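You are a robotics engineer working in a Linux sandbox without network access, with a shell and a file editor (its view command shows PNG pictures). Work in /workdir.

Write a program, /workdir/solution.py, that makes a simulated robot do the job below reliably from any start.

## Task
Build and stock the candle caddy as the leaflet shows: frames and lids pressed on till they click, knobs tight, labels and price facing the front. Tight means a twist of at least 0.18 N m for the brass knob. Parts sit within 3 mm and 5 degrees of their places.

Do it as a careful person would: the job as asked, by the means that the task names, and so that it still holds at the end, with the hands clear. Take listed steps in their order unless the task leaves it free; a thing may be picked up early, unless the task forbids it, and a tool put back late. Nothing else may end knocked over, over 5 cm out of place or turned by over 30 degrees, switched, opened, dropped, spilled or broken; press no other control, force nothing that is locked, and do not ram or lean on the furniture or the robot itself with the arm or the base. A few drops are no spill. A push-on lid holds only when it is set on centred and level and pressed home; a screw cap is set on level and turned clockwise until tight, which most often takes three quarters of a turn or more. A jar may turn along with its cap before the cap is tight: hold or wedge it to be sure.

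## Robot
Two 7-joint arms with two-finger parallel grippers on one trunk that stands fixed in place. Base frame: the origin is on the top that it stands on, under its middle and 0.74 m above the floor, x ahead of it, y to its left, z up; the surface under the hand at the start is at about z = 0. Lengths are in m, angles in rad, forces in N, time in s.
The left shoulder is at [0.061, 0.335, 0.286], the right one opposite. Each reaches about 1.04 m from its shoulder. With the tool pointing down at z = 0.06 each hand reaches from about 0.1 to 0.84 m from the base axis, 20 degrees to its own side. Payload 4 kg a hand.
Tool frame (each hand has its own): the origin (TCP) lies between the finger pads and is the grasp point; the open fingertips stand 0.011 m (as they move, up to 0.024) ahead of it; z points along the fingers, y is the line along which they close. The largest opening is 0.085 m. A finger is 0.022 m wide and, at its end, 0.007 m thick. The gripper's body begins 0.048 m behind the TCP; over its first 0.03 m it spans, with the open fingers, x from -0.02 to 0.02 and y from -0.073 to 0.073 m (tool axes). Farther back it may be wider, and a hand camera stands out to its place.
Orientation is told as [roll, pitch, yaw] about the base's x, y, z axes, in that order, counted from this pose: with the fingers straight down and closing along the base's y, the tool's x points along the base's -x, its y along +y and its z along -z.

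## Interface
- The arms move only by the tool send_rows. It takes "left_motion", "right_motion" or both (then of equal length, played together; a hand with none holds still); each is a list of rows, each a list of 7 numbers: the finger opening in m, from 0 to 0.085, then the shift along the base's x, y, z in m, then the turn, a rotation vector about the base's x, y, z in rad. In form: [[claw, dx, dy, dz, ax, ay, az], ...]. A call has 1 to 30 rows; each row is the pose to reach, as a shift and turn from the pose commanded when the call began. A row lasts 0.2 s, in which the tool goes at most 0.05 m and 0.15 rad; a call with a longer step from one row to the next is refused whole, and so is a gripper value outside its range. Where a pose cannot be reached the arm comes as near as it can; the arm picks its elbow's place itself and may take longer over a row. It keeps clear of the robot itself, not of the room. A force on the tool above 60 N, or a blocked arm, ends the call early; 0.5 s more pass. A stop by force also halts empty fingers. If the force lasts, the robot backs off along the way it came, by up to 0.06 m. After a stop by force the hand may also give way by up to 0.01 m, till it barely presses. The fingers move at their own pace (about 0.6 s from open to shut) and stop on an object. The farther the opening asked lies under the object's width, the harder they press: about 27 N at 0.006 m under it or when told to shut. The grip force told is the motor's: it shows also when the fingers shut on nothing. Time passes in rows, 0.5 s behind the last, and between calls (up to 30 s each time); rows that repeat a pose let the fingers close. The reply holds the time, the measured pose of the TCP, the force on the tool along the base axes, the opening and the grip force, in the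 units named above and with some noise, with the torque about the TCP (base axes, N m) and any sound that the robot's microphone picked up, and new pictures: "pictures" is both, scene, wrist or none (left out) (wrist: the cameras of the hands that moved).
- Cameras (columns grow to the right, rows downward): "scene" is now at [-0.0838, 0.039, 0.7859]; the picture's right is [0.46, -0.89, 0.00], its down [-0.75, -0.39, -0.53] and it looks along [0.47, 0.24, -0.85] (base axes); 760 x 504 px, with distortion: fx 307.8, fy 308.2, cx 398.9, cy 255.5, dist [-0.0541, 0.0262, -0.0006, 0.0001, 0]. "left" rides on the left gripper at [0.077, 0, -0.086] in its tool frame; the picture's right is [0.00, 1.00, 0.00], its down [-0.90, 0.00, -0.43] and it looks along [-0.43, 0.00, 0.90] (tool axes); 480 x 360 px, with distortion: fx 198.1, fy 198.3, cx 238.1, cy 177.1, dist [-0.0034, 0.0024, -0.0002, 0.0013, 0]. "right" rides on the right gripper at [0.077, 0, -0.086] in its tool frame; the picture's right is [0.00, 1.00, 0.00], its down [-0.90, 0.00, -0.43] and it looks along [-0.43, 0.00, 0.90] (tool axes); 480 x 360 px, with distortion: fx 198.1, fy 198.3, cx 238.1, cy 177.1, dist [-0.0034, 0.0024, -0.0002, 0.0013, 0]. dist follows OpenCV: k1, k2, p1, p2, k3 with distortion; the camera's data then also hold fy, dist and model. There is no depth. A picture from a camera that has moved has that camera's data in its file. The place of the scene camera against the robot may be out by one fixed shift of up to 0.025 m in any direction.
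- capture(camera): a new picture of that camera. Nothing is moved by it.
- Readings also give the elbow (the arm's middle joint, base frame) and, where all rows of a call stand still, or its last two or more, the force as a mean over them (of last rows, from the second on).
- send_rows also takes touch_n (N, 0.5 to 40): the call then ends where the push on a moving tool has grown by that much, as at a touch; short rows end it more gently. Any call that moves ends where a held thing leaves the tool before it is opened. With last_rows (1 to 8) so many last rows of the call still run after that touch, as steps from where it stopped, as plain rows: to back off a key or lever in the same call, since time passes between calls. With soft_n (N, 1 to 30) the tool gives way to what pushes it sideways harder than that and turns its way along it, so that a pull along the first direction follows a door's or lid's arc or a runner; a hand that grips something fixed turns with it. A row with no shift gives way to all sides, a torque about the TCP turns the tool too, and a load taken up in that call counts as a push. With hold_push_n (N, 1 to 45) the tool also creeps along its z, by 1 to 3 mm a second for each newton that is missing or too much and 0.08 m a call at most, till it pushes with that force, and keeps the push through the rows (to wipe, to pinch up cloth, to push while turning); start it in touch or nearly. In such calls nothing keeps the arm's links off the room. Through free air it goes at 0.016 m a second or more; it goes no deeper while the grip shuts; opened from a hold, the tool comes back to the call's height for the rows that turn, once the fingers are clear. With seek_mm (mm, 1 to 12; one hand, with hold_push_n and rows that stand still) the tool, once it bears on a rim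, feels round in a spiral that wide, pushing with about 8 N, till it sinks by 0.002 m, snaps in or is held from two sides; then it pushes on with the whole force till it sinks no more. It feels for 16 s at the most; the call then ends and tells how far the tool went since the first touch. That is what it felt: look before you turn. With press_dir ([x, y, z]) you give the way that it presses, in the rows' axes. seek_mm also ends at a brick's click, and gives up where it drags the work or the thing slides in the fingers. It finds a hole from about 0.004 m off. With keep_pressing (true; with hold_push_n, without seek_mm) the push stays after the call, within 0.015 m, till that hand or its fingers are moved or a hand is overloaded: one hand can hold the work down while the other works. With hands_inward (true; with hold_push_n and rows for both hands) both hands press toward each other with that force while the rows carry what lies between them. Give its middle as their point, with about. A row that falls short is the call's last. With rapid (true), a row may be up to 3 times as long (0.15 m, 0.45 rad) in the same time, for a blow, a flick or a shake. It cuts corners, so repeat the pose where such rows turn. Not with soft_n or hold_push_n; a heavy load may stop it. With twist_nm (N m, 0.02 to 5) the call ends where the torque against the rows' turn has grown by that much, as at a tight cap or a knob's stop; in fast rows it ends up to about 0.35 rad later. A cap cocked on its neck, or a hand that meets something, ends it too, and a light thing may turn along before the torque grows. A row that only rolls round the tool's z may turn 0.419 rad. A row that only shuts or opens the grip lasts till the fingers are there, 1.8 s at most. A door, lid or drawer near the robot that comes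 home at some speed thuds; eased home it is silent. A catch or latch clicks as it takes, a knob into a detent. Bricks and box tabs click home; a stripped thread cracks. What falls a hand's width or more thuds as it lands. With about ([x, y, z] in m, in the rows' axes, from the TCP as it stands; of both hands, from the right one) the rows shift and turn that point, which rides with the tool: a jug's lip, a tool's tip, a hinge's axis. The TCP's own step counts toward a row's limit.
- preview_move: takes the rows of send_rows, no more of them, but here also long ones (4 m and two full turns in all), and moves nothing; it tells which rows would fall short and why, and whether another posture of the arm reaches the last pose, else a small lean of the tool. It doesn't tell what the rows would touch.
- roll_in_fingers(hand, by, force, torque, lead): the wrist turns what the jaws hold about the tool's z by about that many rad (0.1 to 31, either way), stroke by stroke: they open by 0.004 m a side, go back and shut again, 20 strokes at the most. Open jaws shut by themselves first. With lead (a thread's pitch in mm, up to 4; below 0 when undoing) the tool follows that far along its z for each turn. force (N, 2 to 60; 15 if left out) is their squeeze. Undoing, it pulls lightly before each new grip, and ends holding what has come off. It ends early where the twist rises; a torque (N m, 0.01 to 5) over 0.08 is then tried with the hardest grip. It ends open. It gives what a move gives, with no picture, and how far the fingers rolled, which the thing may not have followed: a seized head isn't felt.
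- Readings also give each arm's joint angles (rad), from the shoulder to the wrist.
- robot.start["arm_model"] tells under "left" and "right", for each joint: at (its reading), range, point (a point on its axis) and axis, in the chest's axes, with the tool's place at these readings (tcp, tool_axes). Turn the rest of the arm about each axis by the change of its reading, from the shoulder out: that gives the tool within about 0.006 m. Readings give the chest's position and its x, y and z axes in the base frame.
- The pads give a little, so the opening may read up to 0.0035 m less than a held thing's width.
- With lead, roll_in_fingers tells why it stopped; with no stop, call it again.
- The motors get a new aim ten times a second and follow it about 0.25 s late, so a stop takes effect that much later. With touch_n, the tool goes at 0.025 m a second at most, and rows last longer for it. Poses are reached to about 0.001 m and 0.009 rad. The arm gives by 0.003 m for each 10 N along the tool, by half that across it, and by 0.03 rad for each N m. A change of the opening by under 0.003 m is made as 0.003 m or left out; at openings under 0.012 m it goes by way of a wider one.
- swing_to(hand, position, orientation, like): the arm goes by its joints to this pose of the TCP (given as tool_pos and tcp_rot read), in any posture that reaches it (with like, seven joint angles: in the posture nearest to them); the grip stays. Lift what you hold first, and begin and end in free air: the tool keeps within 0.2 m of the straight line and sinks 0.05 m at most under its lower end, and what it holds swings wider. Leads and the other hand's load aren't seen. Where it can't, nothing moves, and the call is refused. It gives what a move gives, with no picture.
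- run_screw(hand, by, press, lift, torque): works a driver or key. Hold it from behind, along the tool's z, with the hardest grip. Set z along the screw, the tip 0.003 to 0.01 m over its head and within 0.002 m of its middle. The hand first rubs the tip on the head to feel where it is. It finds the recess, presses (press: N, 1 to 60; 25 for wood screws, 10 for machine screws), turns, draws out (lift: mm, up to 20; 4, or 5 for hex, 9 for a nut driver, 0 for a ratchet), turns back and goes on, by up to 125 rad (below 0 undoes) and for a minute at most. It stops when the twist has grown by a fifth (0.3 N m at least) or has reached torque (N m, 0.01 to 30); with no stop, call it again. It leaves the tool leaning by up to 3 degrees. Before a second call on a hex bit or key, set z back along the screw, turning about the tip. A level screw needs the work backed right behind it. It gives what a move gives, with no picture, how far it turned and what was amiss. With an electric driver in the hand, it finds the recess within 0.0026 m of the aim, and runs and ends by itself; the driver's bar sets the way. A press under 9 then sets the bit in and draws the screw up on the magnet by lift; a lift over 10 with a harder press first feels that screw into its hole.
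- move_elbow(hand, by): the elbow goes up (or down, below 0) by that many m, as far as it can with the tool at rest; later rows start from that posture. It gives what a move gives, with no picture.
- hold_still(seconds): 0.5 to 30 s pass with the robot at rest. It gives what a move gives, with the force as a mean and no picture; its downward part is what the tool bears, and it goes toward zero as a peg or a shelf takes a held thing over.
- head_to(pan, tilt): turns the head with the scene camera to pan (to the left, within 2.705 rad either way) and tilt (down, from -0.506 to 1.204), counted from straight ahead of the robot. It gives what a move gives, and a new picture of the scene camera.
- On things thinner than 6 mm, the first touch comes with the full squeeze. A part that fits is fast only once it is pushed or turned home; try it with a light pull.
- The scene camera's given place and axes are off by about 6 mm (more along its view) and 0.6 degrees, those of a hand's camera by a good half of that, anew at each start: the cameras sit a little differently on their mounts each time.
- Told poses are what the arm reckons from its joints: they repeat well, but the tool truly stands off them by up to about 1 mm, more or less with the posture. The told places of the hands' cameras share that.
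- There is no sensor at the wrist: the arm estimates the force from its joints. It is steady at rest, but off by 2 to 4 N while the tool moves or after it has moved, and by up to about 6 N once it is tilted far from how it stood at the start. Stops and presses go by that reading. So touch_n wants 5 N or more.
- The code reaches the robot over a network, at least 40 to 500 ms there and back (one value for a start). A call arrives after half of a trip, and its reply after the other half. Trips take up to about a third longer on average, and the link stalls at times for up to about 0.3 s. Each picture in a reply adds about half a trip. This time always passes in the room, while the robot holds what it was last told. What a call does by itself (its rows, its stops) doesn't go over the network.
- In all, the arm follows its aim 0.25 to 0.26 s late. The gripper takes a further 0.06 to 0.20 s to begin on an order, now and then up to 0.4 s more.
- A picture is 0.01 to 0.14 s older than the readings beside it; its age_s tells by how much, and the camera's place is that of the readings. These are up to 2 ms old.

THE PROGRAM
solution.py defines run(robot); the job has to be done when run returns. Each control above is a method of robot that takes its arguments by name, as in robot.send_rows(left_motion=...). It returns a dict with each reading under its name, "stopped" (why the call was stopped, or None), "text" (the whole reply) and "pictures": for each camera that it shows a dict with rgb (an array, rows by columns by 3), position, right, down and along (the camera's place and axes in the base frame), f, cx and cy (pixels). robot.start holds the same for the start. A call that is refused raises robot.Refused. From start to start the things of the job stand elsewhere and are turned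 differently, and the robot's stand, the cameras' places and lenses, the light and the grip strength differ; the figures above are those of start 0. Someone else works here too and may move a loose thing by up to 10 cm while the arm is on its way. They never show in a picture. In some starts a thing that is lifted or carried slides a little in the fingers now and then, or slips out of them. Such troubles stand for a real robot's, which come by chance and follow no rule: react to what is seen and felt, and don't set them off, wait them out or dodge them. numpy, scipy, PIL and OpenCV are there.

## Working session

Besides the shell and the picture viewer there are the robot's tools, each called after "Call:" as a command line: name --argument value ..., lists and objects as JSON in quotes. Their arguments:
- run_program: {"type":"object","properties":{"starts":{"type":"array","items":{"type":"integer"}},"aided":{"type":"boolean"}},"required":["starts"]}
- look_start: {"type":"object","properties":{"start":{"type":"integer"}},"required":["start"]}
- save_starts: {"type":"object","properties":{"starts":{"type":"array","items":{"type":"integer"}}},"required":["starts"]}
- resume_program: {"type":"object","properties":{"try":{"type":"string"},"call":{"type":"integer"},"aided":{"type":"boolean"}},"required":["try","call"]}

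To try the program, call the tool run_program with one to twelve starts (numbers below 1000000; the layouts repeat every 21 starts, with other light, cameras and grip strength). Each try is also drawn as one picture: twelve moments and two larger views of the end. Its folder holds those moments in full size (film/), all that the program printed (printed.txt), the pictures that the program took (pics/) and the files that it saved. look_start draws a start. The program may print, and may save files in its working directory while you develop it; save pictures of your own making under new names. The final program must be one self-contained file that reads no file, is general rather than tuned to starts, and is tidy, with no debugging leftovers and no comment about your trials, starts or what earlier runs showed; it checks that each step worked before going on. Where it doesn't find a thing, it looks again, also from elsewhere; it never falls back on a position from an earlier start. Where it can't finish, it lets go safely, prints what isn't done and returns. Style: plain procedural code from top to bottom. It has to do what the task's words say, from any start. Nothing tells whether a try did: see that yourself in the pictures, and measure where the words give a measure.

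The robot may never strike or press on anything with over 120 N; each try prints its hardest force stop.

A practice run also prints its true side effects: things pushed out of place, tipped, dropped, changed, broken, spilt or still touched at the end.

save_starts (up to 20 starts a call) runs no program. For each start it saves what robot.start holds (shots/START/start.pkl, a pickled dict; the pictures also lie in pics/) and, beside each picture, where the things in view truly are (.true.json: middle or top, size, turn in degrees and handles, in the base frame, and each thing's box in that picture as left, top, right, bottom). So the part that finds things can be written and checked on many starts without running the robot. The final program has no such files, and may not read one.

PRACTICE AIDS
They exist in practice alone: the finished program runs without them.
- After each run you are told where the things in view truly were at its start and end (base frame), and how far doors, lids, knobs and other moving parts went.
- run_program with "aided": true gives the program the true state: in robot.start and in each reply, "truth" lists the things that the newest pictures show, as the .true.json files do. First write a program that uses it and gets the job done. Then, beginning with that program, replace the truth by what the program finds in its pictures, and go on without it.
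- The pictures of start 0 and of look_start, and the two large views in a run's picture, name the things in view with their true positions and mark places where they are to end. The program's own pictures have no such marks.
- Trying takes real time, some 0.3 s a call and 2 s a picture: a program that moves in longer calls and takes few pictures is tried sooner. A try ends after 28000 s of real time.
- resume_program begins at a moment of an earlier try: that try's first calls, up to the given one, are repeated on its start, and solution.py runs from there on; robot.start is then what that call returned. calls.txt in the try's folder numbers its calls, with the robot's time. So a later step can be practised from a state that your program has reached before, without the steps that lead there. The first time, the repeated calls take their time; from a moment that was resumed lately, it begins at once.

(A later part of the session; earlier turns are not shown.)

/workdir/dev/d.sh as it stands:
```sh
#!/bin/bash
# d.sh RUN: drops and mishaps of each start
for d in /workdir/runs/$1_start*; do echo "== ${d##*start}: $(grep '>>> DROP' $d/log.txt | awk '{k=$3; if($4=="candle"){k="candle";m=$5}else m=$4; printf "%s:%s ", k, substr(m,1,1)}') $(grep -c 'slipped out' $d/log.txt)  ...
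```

Call:
run_program --starts '[100,101,102,103,105,106,107,108,109,110,111,112]' --aided true

```text
start 100: the program ran to its end; ended at 1472 s after 646 calls; force stops 0; side effects: none; picture: runs/043_start100/film.png
truly, at the start (base frame, m): caddy base middle [0.433, 0.224, 0.018], turned 82.0 degrees; upper tier middle [0.577, 0.223, 0.014], turned 95.0 degrees; wooden handle bar middle [0.248, 0.312, 0.008], turned 93.0 degrees; small brown candle middle [0.455, 0.434, 0.031], turned 126.0 degrees; small green candle middle [0.445, 0.536, 0.031], turned 57.0 degrees; small brown candle middle [0.457, 0.694, 0.031], turned 100.0 degrees; small green candle middle [0.325, 0.465, 0.031], turned 70.0 degrees; small brown candle middle [0.38, 0.639, 0.031], turned 73.0 degrees; chalk price sign middle [0.561, 0.624, 0.023], turned 72.0 degrees; end frame middle [0.287, -0.088, 0.131], turned 130.0 degrees; brass knob middle [0.528, 0.513, 0.012], turned 111.0 degrees; end frame middle [0.23, -0.019, 0.131], turned 130.0 degrees; brass knob middle [0.584, 0.455, 0.012], turned -16.0 degrees; small candle lid middle [0.575, 0.014, 0.009], turned 78.0 degrees; small candle lid middle [0.562, -0.063, 0.009], turned 104.0 degrees; small candle lid middle [0.539, -0.173, 0.009], turned 100.0 degrees
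truly, at the end (base frame, m): caddy base middle [0.433, 0.224, 0.018], turned 82.0 degrees; upper tier middle [0.427, 0.225, 0.142], turned 82.0 degrees; wooden handle bar middle [0.427, 0.223, 0.242], turned 82.0 degrees; small brown candle middle [0.414, 0.14, 0.043], turned 82.0 degrees; small green candle middle [0.419, 0.176, 0.162], turned 82.0 degrees; small brown candle middle [0.433, 0.275, 0.162], turned 82.0 degrees; small green candle middle [0.427, 0.225, 0.043], turned 83.0 degrees; small brown candle middle [0.439, 0.307, 0.043], turned 82.0 degrees; chalk price sign middle [0.483, 0.216, 0.025], turned 83.0 degrees; end frame middle [0.447, 0.368, 0.137], turned -98.0 degrees; brass knob middle [0.447, 0.368, 0.262], turned 86.0 degrees; end frame middle [0.405, 0.081, 0.137], turned 82.0 degrees; brass knob middle [0.405, 0.081, 0.262], turned -88.0 degrees; small candle lid middle [0.427, 0.225, 0.077], turned 93.0 degrees; small candle lid middle [0.419, 0.176, 0.196], turned 118.0 degrees; small candle lid middle [0.433, 0.275, 0.196], turned 137.0 degrees
Trying again: the fingers have missed the bar
Trying again: the bar is not where it was
The caddy is built and stocked.

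start 101: the program ran to its end; ended at 1479 s after 631 calls; force stops 0; side effects: none; picture: runs/043_start101/film.png
truly, at the start (base frame, m): caddy base middle [0.41, 0.238, 0.018], turned 94.0 degrees; upper tier middle [0.569, 0.303, 0.014], turned -91.0 degrees; wooden handle bar middle [0.254, 0.232, 0.008], turned 83.0 degrees; small brown candle middle [0.438, 0.45, 0.031], turned 138.0 degrees; small green candle middle [0.459, 0.548, 0.031], turned 22.0 degrees; small brown candle middle [0.367, 0.699, 0.031], turned 146.0 degrees; small green candle middle [0.313, 0.466, 0.031], turned 26.0 degrees; small brown candle middle [0.37, 0.615, 0.031], turned 135.0 degrees; chalk price sign middle [0.459, 0.722, 0.023], turned 66.0 degrees; end frame middle [0.319, -0.126, 0.131], turned 95.0 degrees; brass knob middle [0.526, 0.492, 0.012], turned 99.0 degrees; end frame middle [0.311, -0.036, 0.131], turned 95.0 degrees; brass knob middle [0.577, 0.516, 0.012], turned -3.0 degrees; small candle lid middle [0.582, 0.015, 0.009], turned 95.0 degrees; small candle lid middle [0.53, -0.081, 0.009], turned 90.0 degrees; small candle lid middle [0.532, -0.165, 0.009], turned 123.0 degrees
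truly, at the end (base frame, m): caddy base middle [0.41, 0.238, 0.018], turned 94.0 degrees; upper tier middle [0.403, 0.239, 0.142], turned -85.0 degrees; wooden handle bar middle [0.404, 0.239, 0.242], turned 95.0 degrees; small brown candle middle [0.409, 0.153, 0.043], turned 95.0 degrees; small green candle middle [0.409, 0.188, 0.162], turned 95.0 degrees; small brown candle middle [0.399, 0.289, 0.162], turned 95.0 degrees; small green candle middle [0.402, 0.238, 0.043], turned 94.0 degrees; small brown candle middle [0.398, 0.323, 0.043], turned 94.0 degrees; chalk price sign middle [0.461, 0.241, 0.025], turned 95.0 degrees; end frame middle [0.392, 0.383, 0.137], turned 94.0 degrees; brass knob middle [0.414, 0.093, 0.262], turned 14.0 degrees; end frame middle [0.414, 0.093, 0.137], turned 94.0 degrees; brass knob middle [0.392, 0.383, 0.262], turned 93.0 degrees; small candle lid middle [0.402, 0.238, 0.077], turned 122.0 degrees; small candle lid middle [0.409, 0.188, 0.196], turned 117.0 degrees; small candle lid middle [0.399, 0.289, 0.196], turned 151.0 degrees
Trying again: the tier has shifted in the fingers
Trying again: the tier has shifted in the fingers
Trying again: the tier has shifted in the fingers
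The caddy is built and stocked.

start 102: the program ran to its end; ended at 1794 s after 656 calls; force stops 0; side effects: none; picture: runs/043_start102/film.png
truly, at the start (base frame, m): caddy base middle [0.355, 0.26, 0.018], turned -82.0 degrees; upper tier middle [0.492, 0.376, 0.014], turned 92.0 degrees; wooden handle bar middle [0.189, 0.257, 0.008], turned -69.0 degrees; small brown candle middle [0.346, 0.498, 0.031], turned 40.0 degrees; small green candle middle [0.335, 0.586, 0.031], turned -2.0 degrees; small brown candle middle [0.342, 0.691, 0.031], turned 103.0 degrees; small green candle middle [0.194, 0.49, 0.031], turned 174.0 degrees; chalk price sign middle [0.473, 0.667, 0.023], turned 90.0 degrees; end frame middle [0.162, -0.057, 0.131], turned 85.0 degrees; brass knob middle [0.423, 0.464, 0.012], turned 97.0 degrees; end frame middle [0.17, 0.033, 0.131], turned 85.0 degrees; brass knob middle [0.408, 0.581, 0.012], turned 52.0 degrees; small candle lid middle [0.485, 0.033, 0.009], turned 76.0 degrees; small candle lid middle [0.482, -0.056, 0.009], turned 83.0 degrees; small candle lid middle [0.433, -0.144, 0.009], turned 62.0 degrees; small candle lid middle [0.297, -0.01, 0.009], turned 121.0 degrees
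truly, at the end (base frame, m): caddy base middle [0.355, 0.26, 0.018], turned -82.0 degrees; upper tier middle [0.362, 0.261, 0.142], turned 98.0 degrees; wooden handle bar middle [0.362, 0.261, 0.242], turned -82.0 degrees; small brown candle middle [0.35, 0.345, 0.043], turned -82.0 degrees; small green candle middle [0.362, 0.261, 0.043], turned -82.0 degrees; small brown candle middle [0.37, 0.211, 0.162], turned -80.0 degrees; small green candle middle [0.355, 0.31, 0.162], turned -80.0 degrees; small brown candle middle [0.374, 0.176, 0.043], turned -80.0 degrees; chalk price sign middle [0.304, 0.254, 0.025], turned -82.0 degrees; end frame middle [0.382, 0.118, 0.137], turned 98.0 degrees; brass knob middle [0.342, 0.405, 0.262], turned 85.0 degrees; end frame middle [0.342, 0.405, 0.137], turned 98.0 degrees; brass knob middle [0.382, 0.118, 0.262], turned -4.0 degrees; small candle lid middle [0.35, 0.345, 0.077], turned 104.0 degrees; small candle lid middle [0.374, 0.176, 0.077], turned 92.0 degrees; small candle lid middle [0.37, 0.211, 0.196], turned 94.0 degrees
The caddy is built and stocked.

start 103: the program ran to its end; ended at 1456 s after 648 calls; force stops 0; side effects: none; picture: runs/043_start103/film.png
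truly, at the start (base frame, m): caddy base middle [0.299, 0.249, 0.018], turned 93.0 degrees; upper tier middle [0.436, 0.251, 0.014], turned 83.0 degrees; wooden handle bar middle [0.169, 0.209, 0.008], turned 96.0 degrees; small brown candle middle [0.307, 0.479, 0.031], turned 136.0 degrees; small green candle middle [0.329, 0.578, 0.031], turned 49.0 degrees; small brown candle middle [0.331, 0.671, 0.031], turned 105.0 degrees; small green candle middle [0.23, 0.478, 0.031], turned 78.0 degrees; small brown candle middle [0.239, 0.608, 0.031], turned 141.0 degrees; chalk price sign middle [0.461, 0.625, 0.023], turned 93.0 degrees; end frame middle [0.162, -0.121, 0.131], turned 92.0 degrees; brass knob middle [0.485, 0.477, 0.012], turned -40.0 degrees; end frame middle [0.16, -0.031, 0.131], turned 92.0 degrees; brass knob middle [0.472, 0.537, 0.012], turned 56.0 degrees; small candle lid middle [0.439, 0.041, 0.009], turned -2.0 degrees; small candle lid middle [0.44, -0.063, 0.009], turned -145.0 degrees; small candle lid middle [0.341, -0.206, 0.009], turned 88.0 degrees
truly, at the end (base frame, m): caddy base middle [0.299, 0.249, 0.018], turned 93.0 degrees; upper tier middle [0.293, 0.249, 0.142], turned 92.0 degrees; wooden handle bar middle [0.293, 0.248, 0.242], turned 93.0 degrees; small brown candle middle [0.297, 0.163, 0.043], turned 95.0 degrees; small green candle middle [0.295, 0.199, 0.162], turned 94.0 degrees; small brown candle middle [0.291, 0.299, 0.162], turned 93.0 degrees; small green candle middle [0.292, 0.249, 0.043], turned 94.0 degrees; small brown candle middle [0.289, 0.333, 0.043], turned 93.0 degrees; chalk price sign middle [0.35, 0.252, 0.025], turned 93.0 degrees; end frame middle [0.285, 0.394, 0.137], turned -88.0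 degrees; brass knob middle [0.299, 0.104, 0.262], turned -126.0 degrees; end frame middle [0.299, 0.104, 0.137], turned 93.0 degrees; brass knob middle [0.285, 0.394, 0.262], turned 175.0 degrees; small candle lid middle [0.292, 0.249, 0.077], turned 23.0 degrees; small candle lid middle [0.295, 0.199, 0.196], turned -140.0 degrees; small candle lid middle [0.291, 0.299, 0.196], turned 136.0 degrees
Trying again: the tier has slipped out
Trying again: the brown candle has slipped out
solution.py:1960: UserWarning: Gimbal lock detected. Setting third angle to zero since it is not possible to uniquely determine all angles.
  inner=_G[name]; _G[name]=lambda *a,**k: f(inner,*a,**k)
The caddy is built and stocked.

start 105: the program ran to its end; ended at 1323 s after 613 calls; force stops 0; side effects: none; picture: runs/043_start105/film.png
truly, at the start (base frame, m): caddy base middle [0.374, 0.226, 0.018], turned 86.0 degrees; upper tier middle [0.513, 0.259, 0.014], turned 91.0 degrees; wooden handle bar middle [0.18, 0.222, 0.008], turned -94.0 degrees; small brown candle middle [0.438, 0.478, 0.031], turned 98.0 degrees; small green candle middle [0.421, 0.565, 0.031], turned 43.0 degrees; small brown candle middle [0.344, 0.687, 0.031], turned 103.0 degrees; small green candle middle [0.281, 0.519, 0.031], turned 104.0 degrees; small brown candle middle [0.243, 0.618, 0.031], turned 174.0 degrees; chalk price sign middle [0.553, 0.686, 0.023], turned 111.0 degrees; end frame middle [0.278, -0.141, 0.131], turned 82.0 degrees; brass knob middle [0.571, 0.471, 0.012], turned 115.0 degrees; end frame middle [0.29, -0.052, 0.131], turned 82.0 degrees; brass knob middle [0.544, 0.552, 0.012], turned 101.0 degrees; small candle lid middle [0.564, 0.027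, 0.009], turned 107.0 degrees; small candle lid middle [0.528, -0.05, 0.009], turned 111.0 degrees; small candle lid middle [0.563, -0.187, 0.009], turned 86.0 degrees
truly, at the end (base frame, m): caddy base middle [0.374, 0.225, 0.018], turned 86.0 degrees; upper tier middle [0.367, 0.225, 0.142], turned 86.0 degrees; wooden handle bar middle [0.367, 0.225, 0.242], turned -94.0 degrees; small brown candle middle [0.36, 0.141, 0.043], turned 86.0 degrees; small green candle middle [0.363, 0.177, 0.162], turned 85.0 degrees; small brown candle middle [0.37, 0.275, 0.162], turned 87.0 degrees; small green candle middle [0.367, 0.225, 0.043], turned 86.0 degrees; small brown candle middle [0.373, 0.311, 0.043], turned 87.0 degrees; chalk price sign middle [0.424, 0.221, 0.025], turned 86.0 degrees; end frame middle [0.378, 0.37, 0.137], turned 85.0 degrees; brass knob middle [0.356, 0.081, 0.262], turned 50.0 degrees; end frame middle [0.356, 0.081, 0.137], turned 85.0 degrees; brass knob middle [0.378, 0.37, 0.262], turned -147.0 degrees; small candle lid middle [0.367, 0.225, 0.077], turned 125.0 degrees; small candle lid middle [0.373, 0.311, 0.077], turned 154.0 degrees; small candle lid middle [0.37, 0.275, 0.196], turned 126.0 degrees
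The caddy is built and stocked.

start 106: the program ran to its end; ended at 1573 s after 702 calls; force stops 0; side effects: none; picture: runs/043_start106/film.png
truly, at the start (base frame, m): caddy base middle [0.306, 0.222, 0.018], turned -107.0 degrees; upper tier middle [0.479, 0.245, 0.014], turned 79.0 degrees; wooden handle bar middle [0.12, 0.095, 0.008], turned -101.0 degrees; small brown candle middle [0.388, 0.476, 0.031], turned 98.0 degrees; small green candle middle [0.392, 0.562, 0.031], turned 48.0 degrees; small brown candle middle [0.293, 0.683, 0.031], turned 28.0 degrees; small green candle middle [0.219, 0.52, 0.031], turned 104.0 degrees; small brown candle middle [0.287, 0.604, 0.031], turned 55.0 degrees; chalk price sign middle [0.496, 0.702, 0.023], turned 67.0 degrees; end frame middle [0.268, -0.124, 0.131], turned 78.0 degrees; brass knob middle [0.466, 0.438, 0.012], turned 106.0 degrees; end frame middle [0.286, -0.036, 0.131], turned 78.0 degrees; brass knob middle [0.542, 0.539, 0.012], turned 88.0 degrees; small candle lid middle [0.508, 0.001, 0.009], turned 86.0 degrees; small candle lid middle [0.523, -0.076, 0.009], turned -48.0 degrees; small candle lid middle [0.484, -0.155, 0.009], turned 96.0 degrees
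truly, at the end (base frame, m): caddy base middle [0.306, 0.222, 0.018], turned -107.0 degrees; upper tier middle [0.312, 0.219, 0.142], turned 74.0 degrees; wooden handle bar middle [0.312, 0.22, 0.242], turned -106.0 degrees; small brown candle middle [0.336, 0.301, 0.043], turned -107.0 degrees; small green candle middle [0.312, 0.221, 0.043], turned -106.0 degrees; small brown candle middle [0.298, 0.172, 0.162], turned -106.0 degrees; small green candle middle [0.327, 0.266, 0.162], turned -107.0 degrees; small brown candle middle [0.289, 0.139, 0.043], turned -107.0 degrees; chalk price sign middle [0.258, 0.238, 0.025], turned -107.0 degrees; end frame middle [0.271, 0.081, 0.137], turned 74.0 degrees; brass knob middle [0.353, 0.359, 0.262], turned 73.0 degrees; end frame middle [0.353, 0.359, 0.137], turned 73.0 degrees; brass knob middle [0.271, 0.081, 0.262], turned 12.0 degrees; small candle lid middle [0.312, 0.221, 0.077], turned 91.0 degrees; small candle lid middle [0.327, 0.266, 0.196], turned -24.0 degrees; small candle lid middle [0.298, 0.172, 0.196], turned 124.0 degrees
Trying again: the bar has slipped out
The caddy is built and stocked.

start 107: the program ran to its end; ended at 1535 s after 622 calls; force stops 0; side effects: none; picture: runs/043_start107/film.png
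truly, at the start (base frame, m): caddy base middle [0.37, 0.21, 0.018], turned 89.0 degrees; upper tier middle [0.569, 0.286, 0.014], turned 85.0 degrees; wooden handle bar middle [0.232, 0.249, 0.008], turned 100.0 degrees; small brown candle middle [0.453, 0.446, 0.031], turned 102.0 degrees; small green candle middle [0.441, 0.56, 0.031], turned 41.0 degrees; small brown candle middle [0.431, 0.647, 0.031], turned -88.0 degrees; small green candle middle [0.35, 0.534, 0.031], turned 163.0 degrees; small brown candle middle [0.348, 0.608, 0.031], turned 89.0 degrees; chalk price sign middle [0.543, 0.654, 0.023], turned 130.0 degrees; end frame middle [0.234, -0.144, 0.131], turned 98.0 degrees; brass knob middle [0.578, 0.512, 0.012], turned 88.0 degrees; end frame middle [0.221, -0.055, 0.131], turned 98.0 degrees; brass knob middle [0.588, 0.567, 0.012], turned 116.0 degrees; small candle lid middle [0.535, 0.045, 0.009], turned 59.0 degrees; small candle lid middle [0.562, -0.068, 0.009], turned 74.0 degrees; small candle lid middle [0.467, -0.22, 0.009], turned 57.0 degrees
truly, at the end (base frame, m): caddy base middle [0.37, 0.21, 0.018], turned 89.0 degrees; upper tier middle [0.364, 0.21, 0.142], turned 89.0 degrees; wooden handle bar middle [0.362, 0.21, 0.242], turned 89.0 degrees; small brown candle middle [0.361, 0.125, 0.043], turned 89.0 degrees; small green candle middle [0.363, 0.21, 0.043], turned 89.0 degrees; small brown candle middle [0.365, 0.295, 0.043], turned 89.0 degrees; small green candle middle [0.362, 0.161, 0.162], turned 89.0 degrees; small brown candle middle [0.366, 0.26, 0.162], turned 89.0 degrees; chalk price sign middle [0.421, 0.208, 0.025], turned 89.0 degrees; end frame middle [0.365, 0.355, 0.137], turned 89.0 degrees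; brass knob middle [0.36, 0.065, 0.262], turned 49.0 degrees; end frame middle [0.36, 0.065, 0.137], turned 89.0 degrees; brass knob middle [0.365, 0.355, 0.262], turned -129.0 degrees; small candle lid middle [0.363, 0.21, 0.077], turned 58.0 degrees; small candle lid middle [0.362, 0.161, 0.196], turned 97.0 degrees; small candle lid middle [0.366, 0.26, 0.196], turned 101.0 degrees
Trying again: the brown candle is not where it was
The caddy is built and stocked.

start 108: the program ran to its end; ended at 1341 s after 609 calls; force stops 0; side effects: none; picture: runs/043_start108/film.png
truly, at the start (base frame, m): caddy base middle [0.39, 0.274, 0.018], turned 90.0 degrees; upper tier middle [0.568, 0.233, 0.014], turned 93.0 degrees; wooden handle bar middle [0.266, 0.256, 0.008], turned -101.0 degrees; small brown candle middle [0.432, 0.488, 0.031], turned -16.0 degrees; small green candle middle [0.418, 0.569, 0.031], turned 30.0 degrees; small brown candle middle [0.368, 0.7, 0.031], turned 99.0 degrees; small green candle middle [0.305, 0.525, 0.031], turned 80.0 degrees; small brown candle middle [0.329, 0.617, 0.031], turned 148.0 degrees; chalk price sign middle [0.459, 0.672, 0.023], turned 126.0 degrees; end frame middle [0.257, -0.073, 0.131], turned 124.0 degrees; brass knob middle [0.567, 0.521, 0.012], turned 87.0 degrees; end frame middle [0.206, 0.001, 0.131], turned 124.0 degrees; brass knob middle [0.543, 0.463, 0.012], turned 86.0 degrees; small candle lid middle [0.528, 0.015, 0.009], turned 76.0 degrees; small candle lid middle [0.551, -0.068, 0.009], turned 93.0 degrees; small candle lid middle [0.525, -0.167, 0.009], turned -58.0 degrees
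truly, at the end (base frame, m): caddy base middle [0.39, 0.273, 0.018], turned 90.0 degrees; upper tier middle [0.383, 0.275, 0.142], turned 90.0 degrees; wooden handle bar middle [0.382, 0.273, 0.242], turned -90.0 degrees; small brown candle middle [0.383, 0.189, 0.043], turned 90.0 degrees; small green candle middle [0.382, 0.224, 0.162], turned 90.0 degrees; small brown candle middle [0.383, 0.324, 0.162], turned 90.0 degrees; small green candle middle [0.383, 0.273, 0.043], turned 90.0 degrees; small brown candle middle [0.383, 0.357, 0.043], turned 90.0 degrees; chalk price sign middle [0.441, 0.273, 0.025], turned 90.0 degrees; end frame middle [0.383, 0.418, 0.137], turned -90.0 degrees; brass knob middle [0.383, 0.418, 0.262], turned 69.0 degrees; end frame middle [0.382, 0.128, 0.137], turned 90.0 degrees; brass knob middle [0.382, 0.128, 0.262], turned 24.0 degrees; small candle lid middle [0.383, 0.273, 0.077], turned 98.0 degrees; small candle lid middle [0.383, 0.357, 0.077], turned 136.0 degrees; small candle lid middle [0.383, 0.324, 0.196], turned -15.0 degrees
The caddy is built and stocked.

start 109: the program ran to its end; ended at 1650 s after 728 calls; force stops 0; side effects: none; picture: runs/043_start109/film.png
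truly, at the start (base frame, m): caddy base middle [0.357, 0.212, 0.018], turned 113.0 degrees; upper tier middle [0.525, 0.303, 0.014], turned 92.0 degrees; wooden handle bar middle [0.199, 0.242, 0.008], turned 86.0 degrees; small brown candle middle [0.404, 0.475, 0.031], turned 31.0 degrees; small green candle middle [0.379, 0.578, 0.031], turned -70.0 degrees; small brown candle middle [0.385, 0.681, 0.031], turned 93.0 degrees; small green candle middle [0.227, 0.533, 0.031], turned 74.0 degrees; small brown candle middle [0.262, 0.636, 0.031], turned 150.0 degrees; chalk price sign middle [0.478, 0.681, 0.023], turned 74.0 degrees; end frame middle [0.241, -0.113, 0.131], turned 87.0 degrees; brass knob middle [0.531, 0.51, 0.012], turned 87.0 degrees; end frame middle [0.246, -0.023, 0.131], turned 87.0 degrees; brass knob middle [0.48, 0.522, 0.012], turned 82.0 degrees; small candle lid middle [0.526, 0.064, 0.009], turned 91.0 degrees; small candle lid middle [0.48, -0.008, 0.009], turned 105.0 degrees; small candle lid middle [0.481, -0.197, 0.009], turned 104.0 degrees
truly, at the end (base frame, m): caddy base middle [0.357, 0.212, 0.018], turned 112.0 degrees; upper tier middle [0.352, 0.209, 0.142], turned 112.0 degrees; wooden handle bar middle [0.35, 0.208, 0.242], turned 113.0 degrees; small brown candle middle [0.382, 0.132, 0.043], turned 112.0 degrees; small green candle middle [0.351, 0.209, 0.043], turned 112.0 degrees; small brown candle middle [0.332, 0.255, 0.162], turned 112.0 degrees; small green candle middle [0.371, 0.162, 0.162], turned 111.0 degrees; small brown candle middle [0.318, 0.287, 0.043], turned 112.0 degrees; chalk price sign middle [0.404, 0.231, 0.025], turned 112.0 degrees; end frame middle [0.295, 0.343, 0.137], turned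 112.0 degrees; brass knob middle [0.295, 0.343, 0.262], turned -160.0 degrees; end frame middle [0.406, 0.075, 0.137], turned 113.0 degrees; brass knob middle [0.406, 0.075, 0.262], turned 150.0 degrees; small candle lid middle [0.351, 0.209, 0.077], turned 98.0 degrees; small candle lid middle [0.318, 0.287, 0.077], turned 127.0 degrees; small candle lid middle [0.332, 0.255, 0.196], turned 127.0 degrees
Trying again: the fingers have missed the lid
Trying again: the lid is not where it was
Trying again: the frame has shifted in the fingers
Trying again: the left hand fell short
Trying again: the knob has slipped out
solution.py:1960: UserWarning: Gimbal lock detected. Setting third angle to zero since it is not possible to uniquely determine all angles.
  inner=_G[name]; _G[name]=lambda *a,**k: f(inner,*a,**k)
The caddy is built and stocked.

start 110: the program ran to its end; ended at 1356 s after 643 calls; force stops 0; side effects: none; picture: runs/043_start110/film.png
truly, at the start (base frame, m): caddy base middle [0.389, 0.217, 0.018], turned 100.0 degrees; upper tier middle [0.543, 0.264, 0.014], turned 89.0 degrees; wooden handle bar middle [0.212, 0.377, 0.008], turned 81.0 degrees; small brown candle middle [0.446, 0.468, 0.031], turned 122.0 degrees; small green candle middle [0.424, 0.551, 0.031], turned 35.0 degrees; small brown candle middle [0.458, 0.66, 0.031], turned 179.0 degrees; small green candle middle [0.323, 0.476, 0.031], turned 147.0 degrees; small brown candle middle [0.303, 0.567, 0.031], turned -72.0 degrees; chalk price sign middle [0.563, 0.663, 0.023], turned 64.0 degrees; end frame middle [0.25, -0.143, 0.131], turned 78.0 degrees; brass knob middle [0.574, 0.48, 0.012], turned 71.0 degrees; end frame middle [0.268, -0.055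, 0.131], turned 78.0 degrees; brass knob middle [0.58, 0.563, 0.012], turned 98.0 degrees; small candle lid middle [0.532, 0.029, 0.009], turned 85.0 degrees; small candle lid middle [0.572, -0.061, 0.009], turned -93.0 degrees; small candle lid middle [0.445, -0.191, 0.009], turned 85.0 degrees
truly, at the end (base frame, m): caddy base middle [0.389, 0.217, 0.018], turned 100.0 degrees; upper tier middle [0.382, 0.215, 0.142], turned 100.0 degrees; wooden handle bar middle [0.381, 0.215, 0.242], turned 100.0 degrees; small brown candle middle [0.397, 0.132, 0.043], turned 100.0 degrees; small green candle middle [0.391, 0.164, 0.162], turned 100.0 degrees; small brown candle middle [0.372, 0.264, 0.162], turned 100.0 degrees; small green candle middle [0.383, 0.215, 0.043], turned 100.0 degrees; small brown candle middle [0.367, 0.299, 0.043], turned 99.0 degrees; chalk price sign middle [0.439, 0.225, 0.025], turned 100.0 degrees; end frame middle [0.357, 0.359, 0.137], turned 100.0 degrees; brass knob middle [0.408, 0.073, 0.262], turned -8.0 degrees; end frame middle [0.408, 0.073, 0.137], turned 100.0 degrees; brass knob middle [0.357, 0.359, 0.262], turned -161.0 degrees; small candle lid middle [0.383, 0.215, 0.077], turned 95.0 degrees; small candle lid middle [0.391, 0.164, 0.196], turned -84.0 degrees; small candle lid middle [0.372, 0.264, 0.196], turned 140.0 degrees
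Trying again: the fingers have missed the bar
Trying again: the bar is not where it was
The caddy is built and stocked.

start 111: the program ran to its end; ended at 1662 s after 674 calls; force stops 0; side effects: none; picture: runs/043_start111/film.png
truly, at the start (base frame, m): caddy base middle [0.252, 0.19, 0.018], turned 92.0 degrees; upper tier middle [0.41, 0.184, 0.014], turned 84.0 degrees; wooden handle bar middle [0.147, 0.177, 0.008], turned -88.0 degrees; small brown candle middle [0.281, 0.428, 0.031], turned 132.0 degrees; small green candle middle [0.198, 0.389, 0.031], turned -104.0 degrees; small brown candle middle [0.271, 0.645, 0.031], turned 124.0 degrees; small green candle middle [0.204, 0.461, 0.031], turned 78.0 degrees; small brown candle middle [0.094, 0.511, 0.031], turned 111.0 degrees; chalk price sign middle [0.357, 0.632, 0.023], turned 68.0 degrees; end frame middle [0.119, -0.178, 0.131], turned 97.0 degrees; brass knob middle [0.416, 0.433, 0.012], turned 79.0 degrees; end frame middle [0.108, -0.088, 0.131], turned 97.0 degrees; brass knob middle [0.296, 0.536, 0.012], turned 81.0 degrees; small candle lid middle [0.393, -0.048, 0.009], turned 86.0 degrees; small candle lid middle [0.379, -0.121, 0.009], turned 97.0 degrees; small candle lid middle [0.419, -0.204, 0.009], turned -46.0 degrees
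truly, at the end (base frame, m): caddy base middle [0.252, 0.19, 0.018], turned 92.0 degrees; upper tier middle [0.245, 0.188, 0.142], turned 92.0 degrees; wooden handle bar middle [0.245, 0.189, 0.242], turned -88.0 degrees; small brown candle middle [0.243, 0.273, 0.043], turned 92.0 degrees; small green candle middle [0.245, 0.188, 0.043], turned 92.0 degrees; small brown candle middle [0.247, 0.104, 0.043], turned 92.0 degrees; small green candle middle [0.245, 0.138, 0.162], turned 93.0 degrees; small brown candle middle [0.243, 0.237, 0.162], turned 93.0 degrees; chalk price sign middle [0.303, 0.191, 0.025], turned 92.0 degrees; end frame middle [0.24, 0.334, 0.137], turned -88.0 degrees; brass knob middle [0.249, 0.044, 0.262], turned 130.0 degrees; end frame middle [0.249, 0.044, 0.137], turned 91.0 degrees; brass knob middle [0.24, 0.334, 0.262], turned -160.0 degrees; small candle lid middle [0.245, 0.188, 0.077], turned 88.0 degrees; small candle lid middle [0.243, 0.273, 0.077], turned 99.0 degrees; small candle lid middle [0.243, 0.237, 0.196], turned -21.0 degrees
Trying again: the fingers have missed the tier
Trying again: the tier is not where it was
The caddy is built and stocked.

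start 112: the program ran to its end; ended at 1468 s after 632 calls; force stops 0; side effects: none; picture: runs/043_start112/film.png
truly, at the start (base frame, m): caddy base middle [0.37, 0.24, 0.018], turned 94.0 degrees; upper tier middle [0.555, 0.257, 0.014], turned 99.0 degrees; wooden handle bar middle [0.232, 0.228, 0.008], turned 104.0 degrees; small brown candle middle [0.445, 0.456, 0.031], turned -89.0 degrees; small green candle middle [0.458, 0.556, 0.031], turned 45.0 degrees; small brown candle middle [0.318, 0.701, 0.031], turned -44.0 degrees; small green candle middle [0.271, 0.505, 0.031], turned 101.0 degrees; small brown candle middle [0.354, 0.574, 0.031], turned 173.0 degrees; chalk price sign middle [0.557, 0.619, 0.023], turned 59.0 degrees; end frame middle [0.303, -0.16, 0.131], turned 117.0 degrees; brass knob middle [0.596, 0.455, 0.012], turned 111.0 degrees; end frame middle [0.262, -0.08, 0.131], turned 117.0 degrees; brass knob middle [0.544, 0.462, 0.012], turned 69.0 degrees; small candle lid middle [0.491, 0.05, 0.009], turned 94.0 degrees; small candle lid middle [0.568, -0.063, 0.009], turned 49.0 degrees; small candle lid middle [0.543, -0.188, 0.009], turned 95.0 degrees
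truly, at the end (base frame, m): caddy base middle [0.37, 0.239, 0.018], turned 94.0 degrees; upper tier middle [0.363, 0.239, 0.142], turned 94.0 degrees; wooden handle bar middle [0.362, 0.239, 0.242], turned 94.0 degrees; small brown candle middle [0.369, 0.154, 0.043], turned 93.0 degrees; small green candle middle [0.363, 0.238, 0.043], turned 93.0 degrees; small brown candle middle [0.359, 0.288, 0.162], turned 95.0 degrees; small green candle middle [0.367, 0.19, 0.162], turned 94.0 degrees; small brown candle middle [0.357, 0.323, 0.043], turned 94.0 degrees; chalk price sign middle [0.421, 0.242, 0.025], turned 94.0 degrees; end frame middle [0.354, 0.384, 0.137], turned -87.0 degrees; brass knob middle [0.354, 0.384, 0.262], turned -107.0 degrees; end frame middle [0.373, 0.094, 0.137], turned 94.0 degrees; brass knob middle [0.373, 0.094, 0.262], turned -10.0 degrees; small candle lid middle [0.363, 0.238, 0.077], turned 120.0 degrees; small candle lid middle [0.357, 0.323, 0.077], turned 76.0 degrees; small candle lid middle [0.359, 0.288, 0.196], turned 123.0 degrees
Trying again: the fingers have missed the knob
Trying again: the knob is not where it was
The caddy is built and stocked.
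```

```bash
cd /workdir && python3 dev/score.py 043 && dev/d.sh 043 | head -150
```

```text
043_start100 12 br(-1.7,-0.9,0|0,0) ba(-1.5,-1.2,0|0,0)
043_start101 12 br(0.3,-1.5,0|-0,0) gr(-0.1,-2.2,0|1,0) ba(1.1,-1.1,0|1,0)
043_start102 12 br(0.9,1.0,0|2,0) br(1.2,0.1,0|2,0) gr(0.8,-0.2,0|2,0)
043_start103 12 br(-1.0,-0.9,0|2,0) br(0.1,-1.4,0|0,0)
043_start105 12 
043_start106 12 gr(1.7,1.1,0|-1,0) si(-1.9,0.5,0|-1,0)
043_start107 12 br(0.0,-2.5,0|-0,0)
043_start108 12 ti(2.0,-0.3,0|0,0)
043_start109 12 br(1.7,0.4,0|-0,0) gr(-1.4,-0.9,0|-1,0) ti(-0.7,-1.3,0|-0,0)
043_start110 12 br(-0.8,1.8,0|-0,0) gr(-2.6,0.6,0|-0,0) ba(-0.7,1.5,0|-0,0)
043_start111 12 br(-1.2,-0.9,0|0,0) br(-2.2,0.2,0|1,0) gr(-1.2,1.3,0|1,0)
043_start112 12 
== 100:  0 slips, 0 stand_up, END calls 646 t1472 real 2004 cpu 50
    the fingers have missed the bar  x1 @451
    the bar is not where it was  x1 @457
== 101:  0 slips, 0 stand_up, END calls 631 t1479 real 1992 cpu 50
    the tier has shifted in the fingers  x3 @298
== 102:  0 slips, 0 stand_up, END calls 656 t1794 real 2296 cpu 91
== 103:  2 slips, 1 stand_up, END calls 648 t1456 real 2012 cpu 85
== 105:  0 slips, 0 stand_up, END calls 613 t1323 real 1858 cpu 49
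== 106:  1 slips, 0 stand_up, END calls 702 t1573 real 2111 cpu 72
== 107:  0 slips, 0 stand_up, END calls 622 t1535 real 2075 cpu 93
    the brown candle is not where it was  x1 @92
== 108:  0 slips, 0 stand_up, END calls 609 t1341 real 1812 cpu 48
== 109:  1 slips, 1 stand_up, END calls 728 t1650 real 2225 cpu 137
    the fingers have missed the lid  x1 @187
    the lid is not where it was  x1 @190
    the frame has shifted in the fingers  x1 @288
    the left hand fell short  x1 @311
== 110:  0 slips, 0 stand_up, END calls 643 t1356 real 1871 cpu 47
    the fingers have missed the bar  x1 @416
    the bar is not where it was  x1 @424
== 111:  0 slips, 0 stand_up, END calls 674 t1662 real 2149 cpu 83
    the fingers have missed the tier  x1 @342
    the tier is not where it was  x1 @348
== 112:  0 slips, 0 stand_up, END calls 632 t1468 real 1923 cpu 55
    the fingers have missed the knob  x1 @458
    the knob is not where it was  x1 @471
```

```bash
cd /workdir; cat dev/score.py
```

```text
import pickle,sys,glob,numpy as np
def score(T):
    by=lambda n:[t for t in T if n in t['name']]
    b=by('base')[0]; yaw=np.radians(b['yaw']); F=by('frame')
    ex=np.array([np.cos(yaw),np.sin(yaw)])
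    if len(F)==2:
        d=np.array(F[0]['centre'][:2])-F[1]['centre'][:2]; d/=np.linalg.norm(d); ex=d*np.sign(d@ex)
    ey=np.array([-ex[1],ex[0]]); o=np.array(b['centre'][:2])+0.007*ey
    if len(F)==2: o=(o+np.array(F[0]['centre'][:2])+F[1]['centre'][:2])/3
    y0=np.degrees(np.arctan2(ex[1],ex[0]))
    G={'brown':[(-85,0,43),(85,0,43),(50,0,162)],'green':[(0,0,43),(-50,0,162)],'tier':[(0,0,142)],'bar':[(0,0,242)],'sign':[(0,-57.6,25)],'knob':[(-145,0,262),(145,0,262)],'frame':[(-145,0,137),(145,0,137)]}
    out=[]
    for n,gs in G.items():
        for t in by(n):
            c=np.array(t['centre']); l=1000*np.array([(c[:2]-o)@ex,(c[:2]-o)@ey,c[2]])
            e=min((l-g for g in gs),key=np.linalg.norm); dy=(t['yaw']-y0+180)%360-180
            if n in('tier','bar','frame'): dy=(dy+90)%180-90
            if n=='knob': dy=0
            out.append((n,e,dy,t.get('tilt',0)))
    return out
if __name__=='__main__':
  for d in sorted(glob.glob(f'runs/{sys.argv[1]}_*')):
    V,_=pickle.load(open(d+'/views.pkl','rb')); T=max((v['truth'] for v in V[-3:][::-1]),key=len)
    try: S=score(T)
    except Exception as e: print(d,'?',e); continue
    print(d[5:],len(S),' '.join(f"{n[:2]}({e[0]:.1f},{e[1]:.1f},{e[2]:.0f}|{dy:.0f},{t})" for n,e,dy,t in S if np.linalg.norm(e)>1.4 or abs(dy)>1.6 or t))
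```

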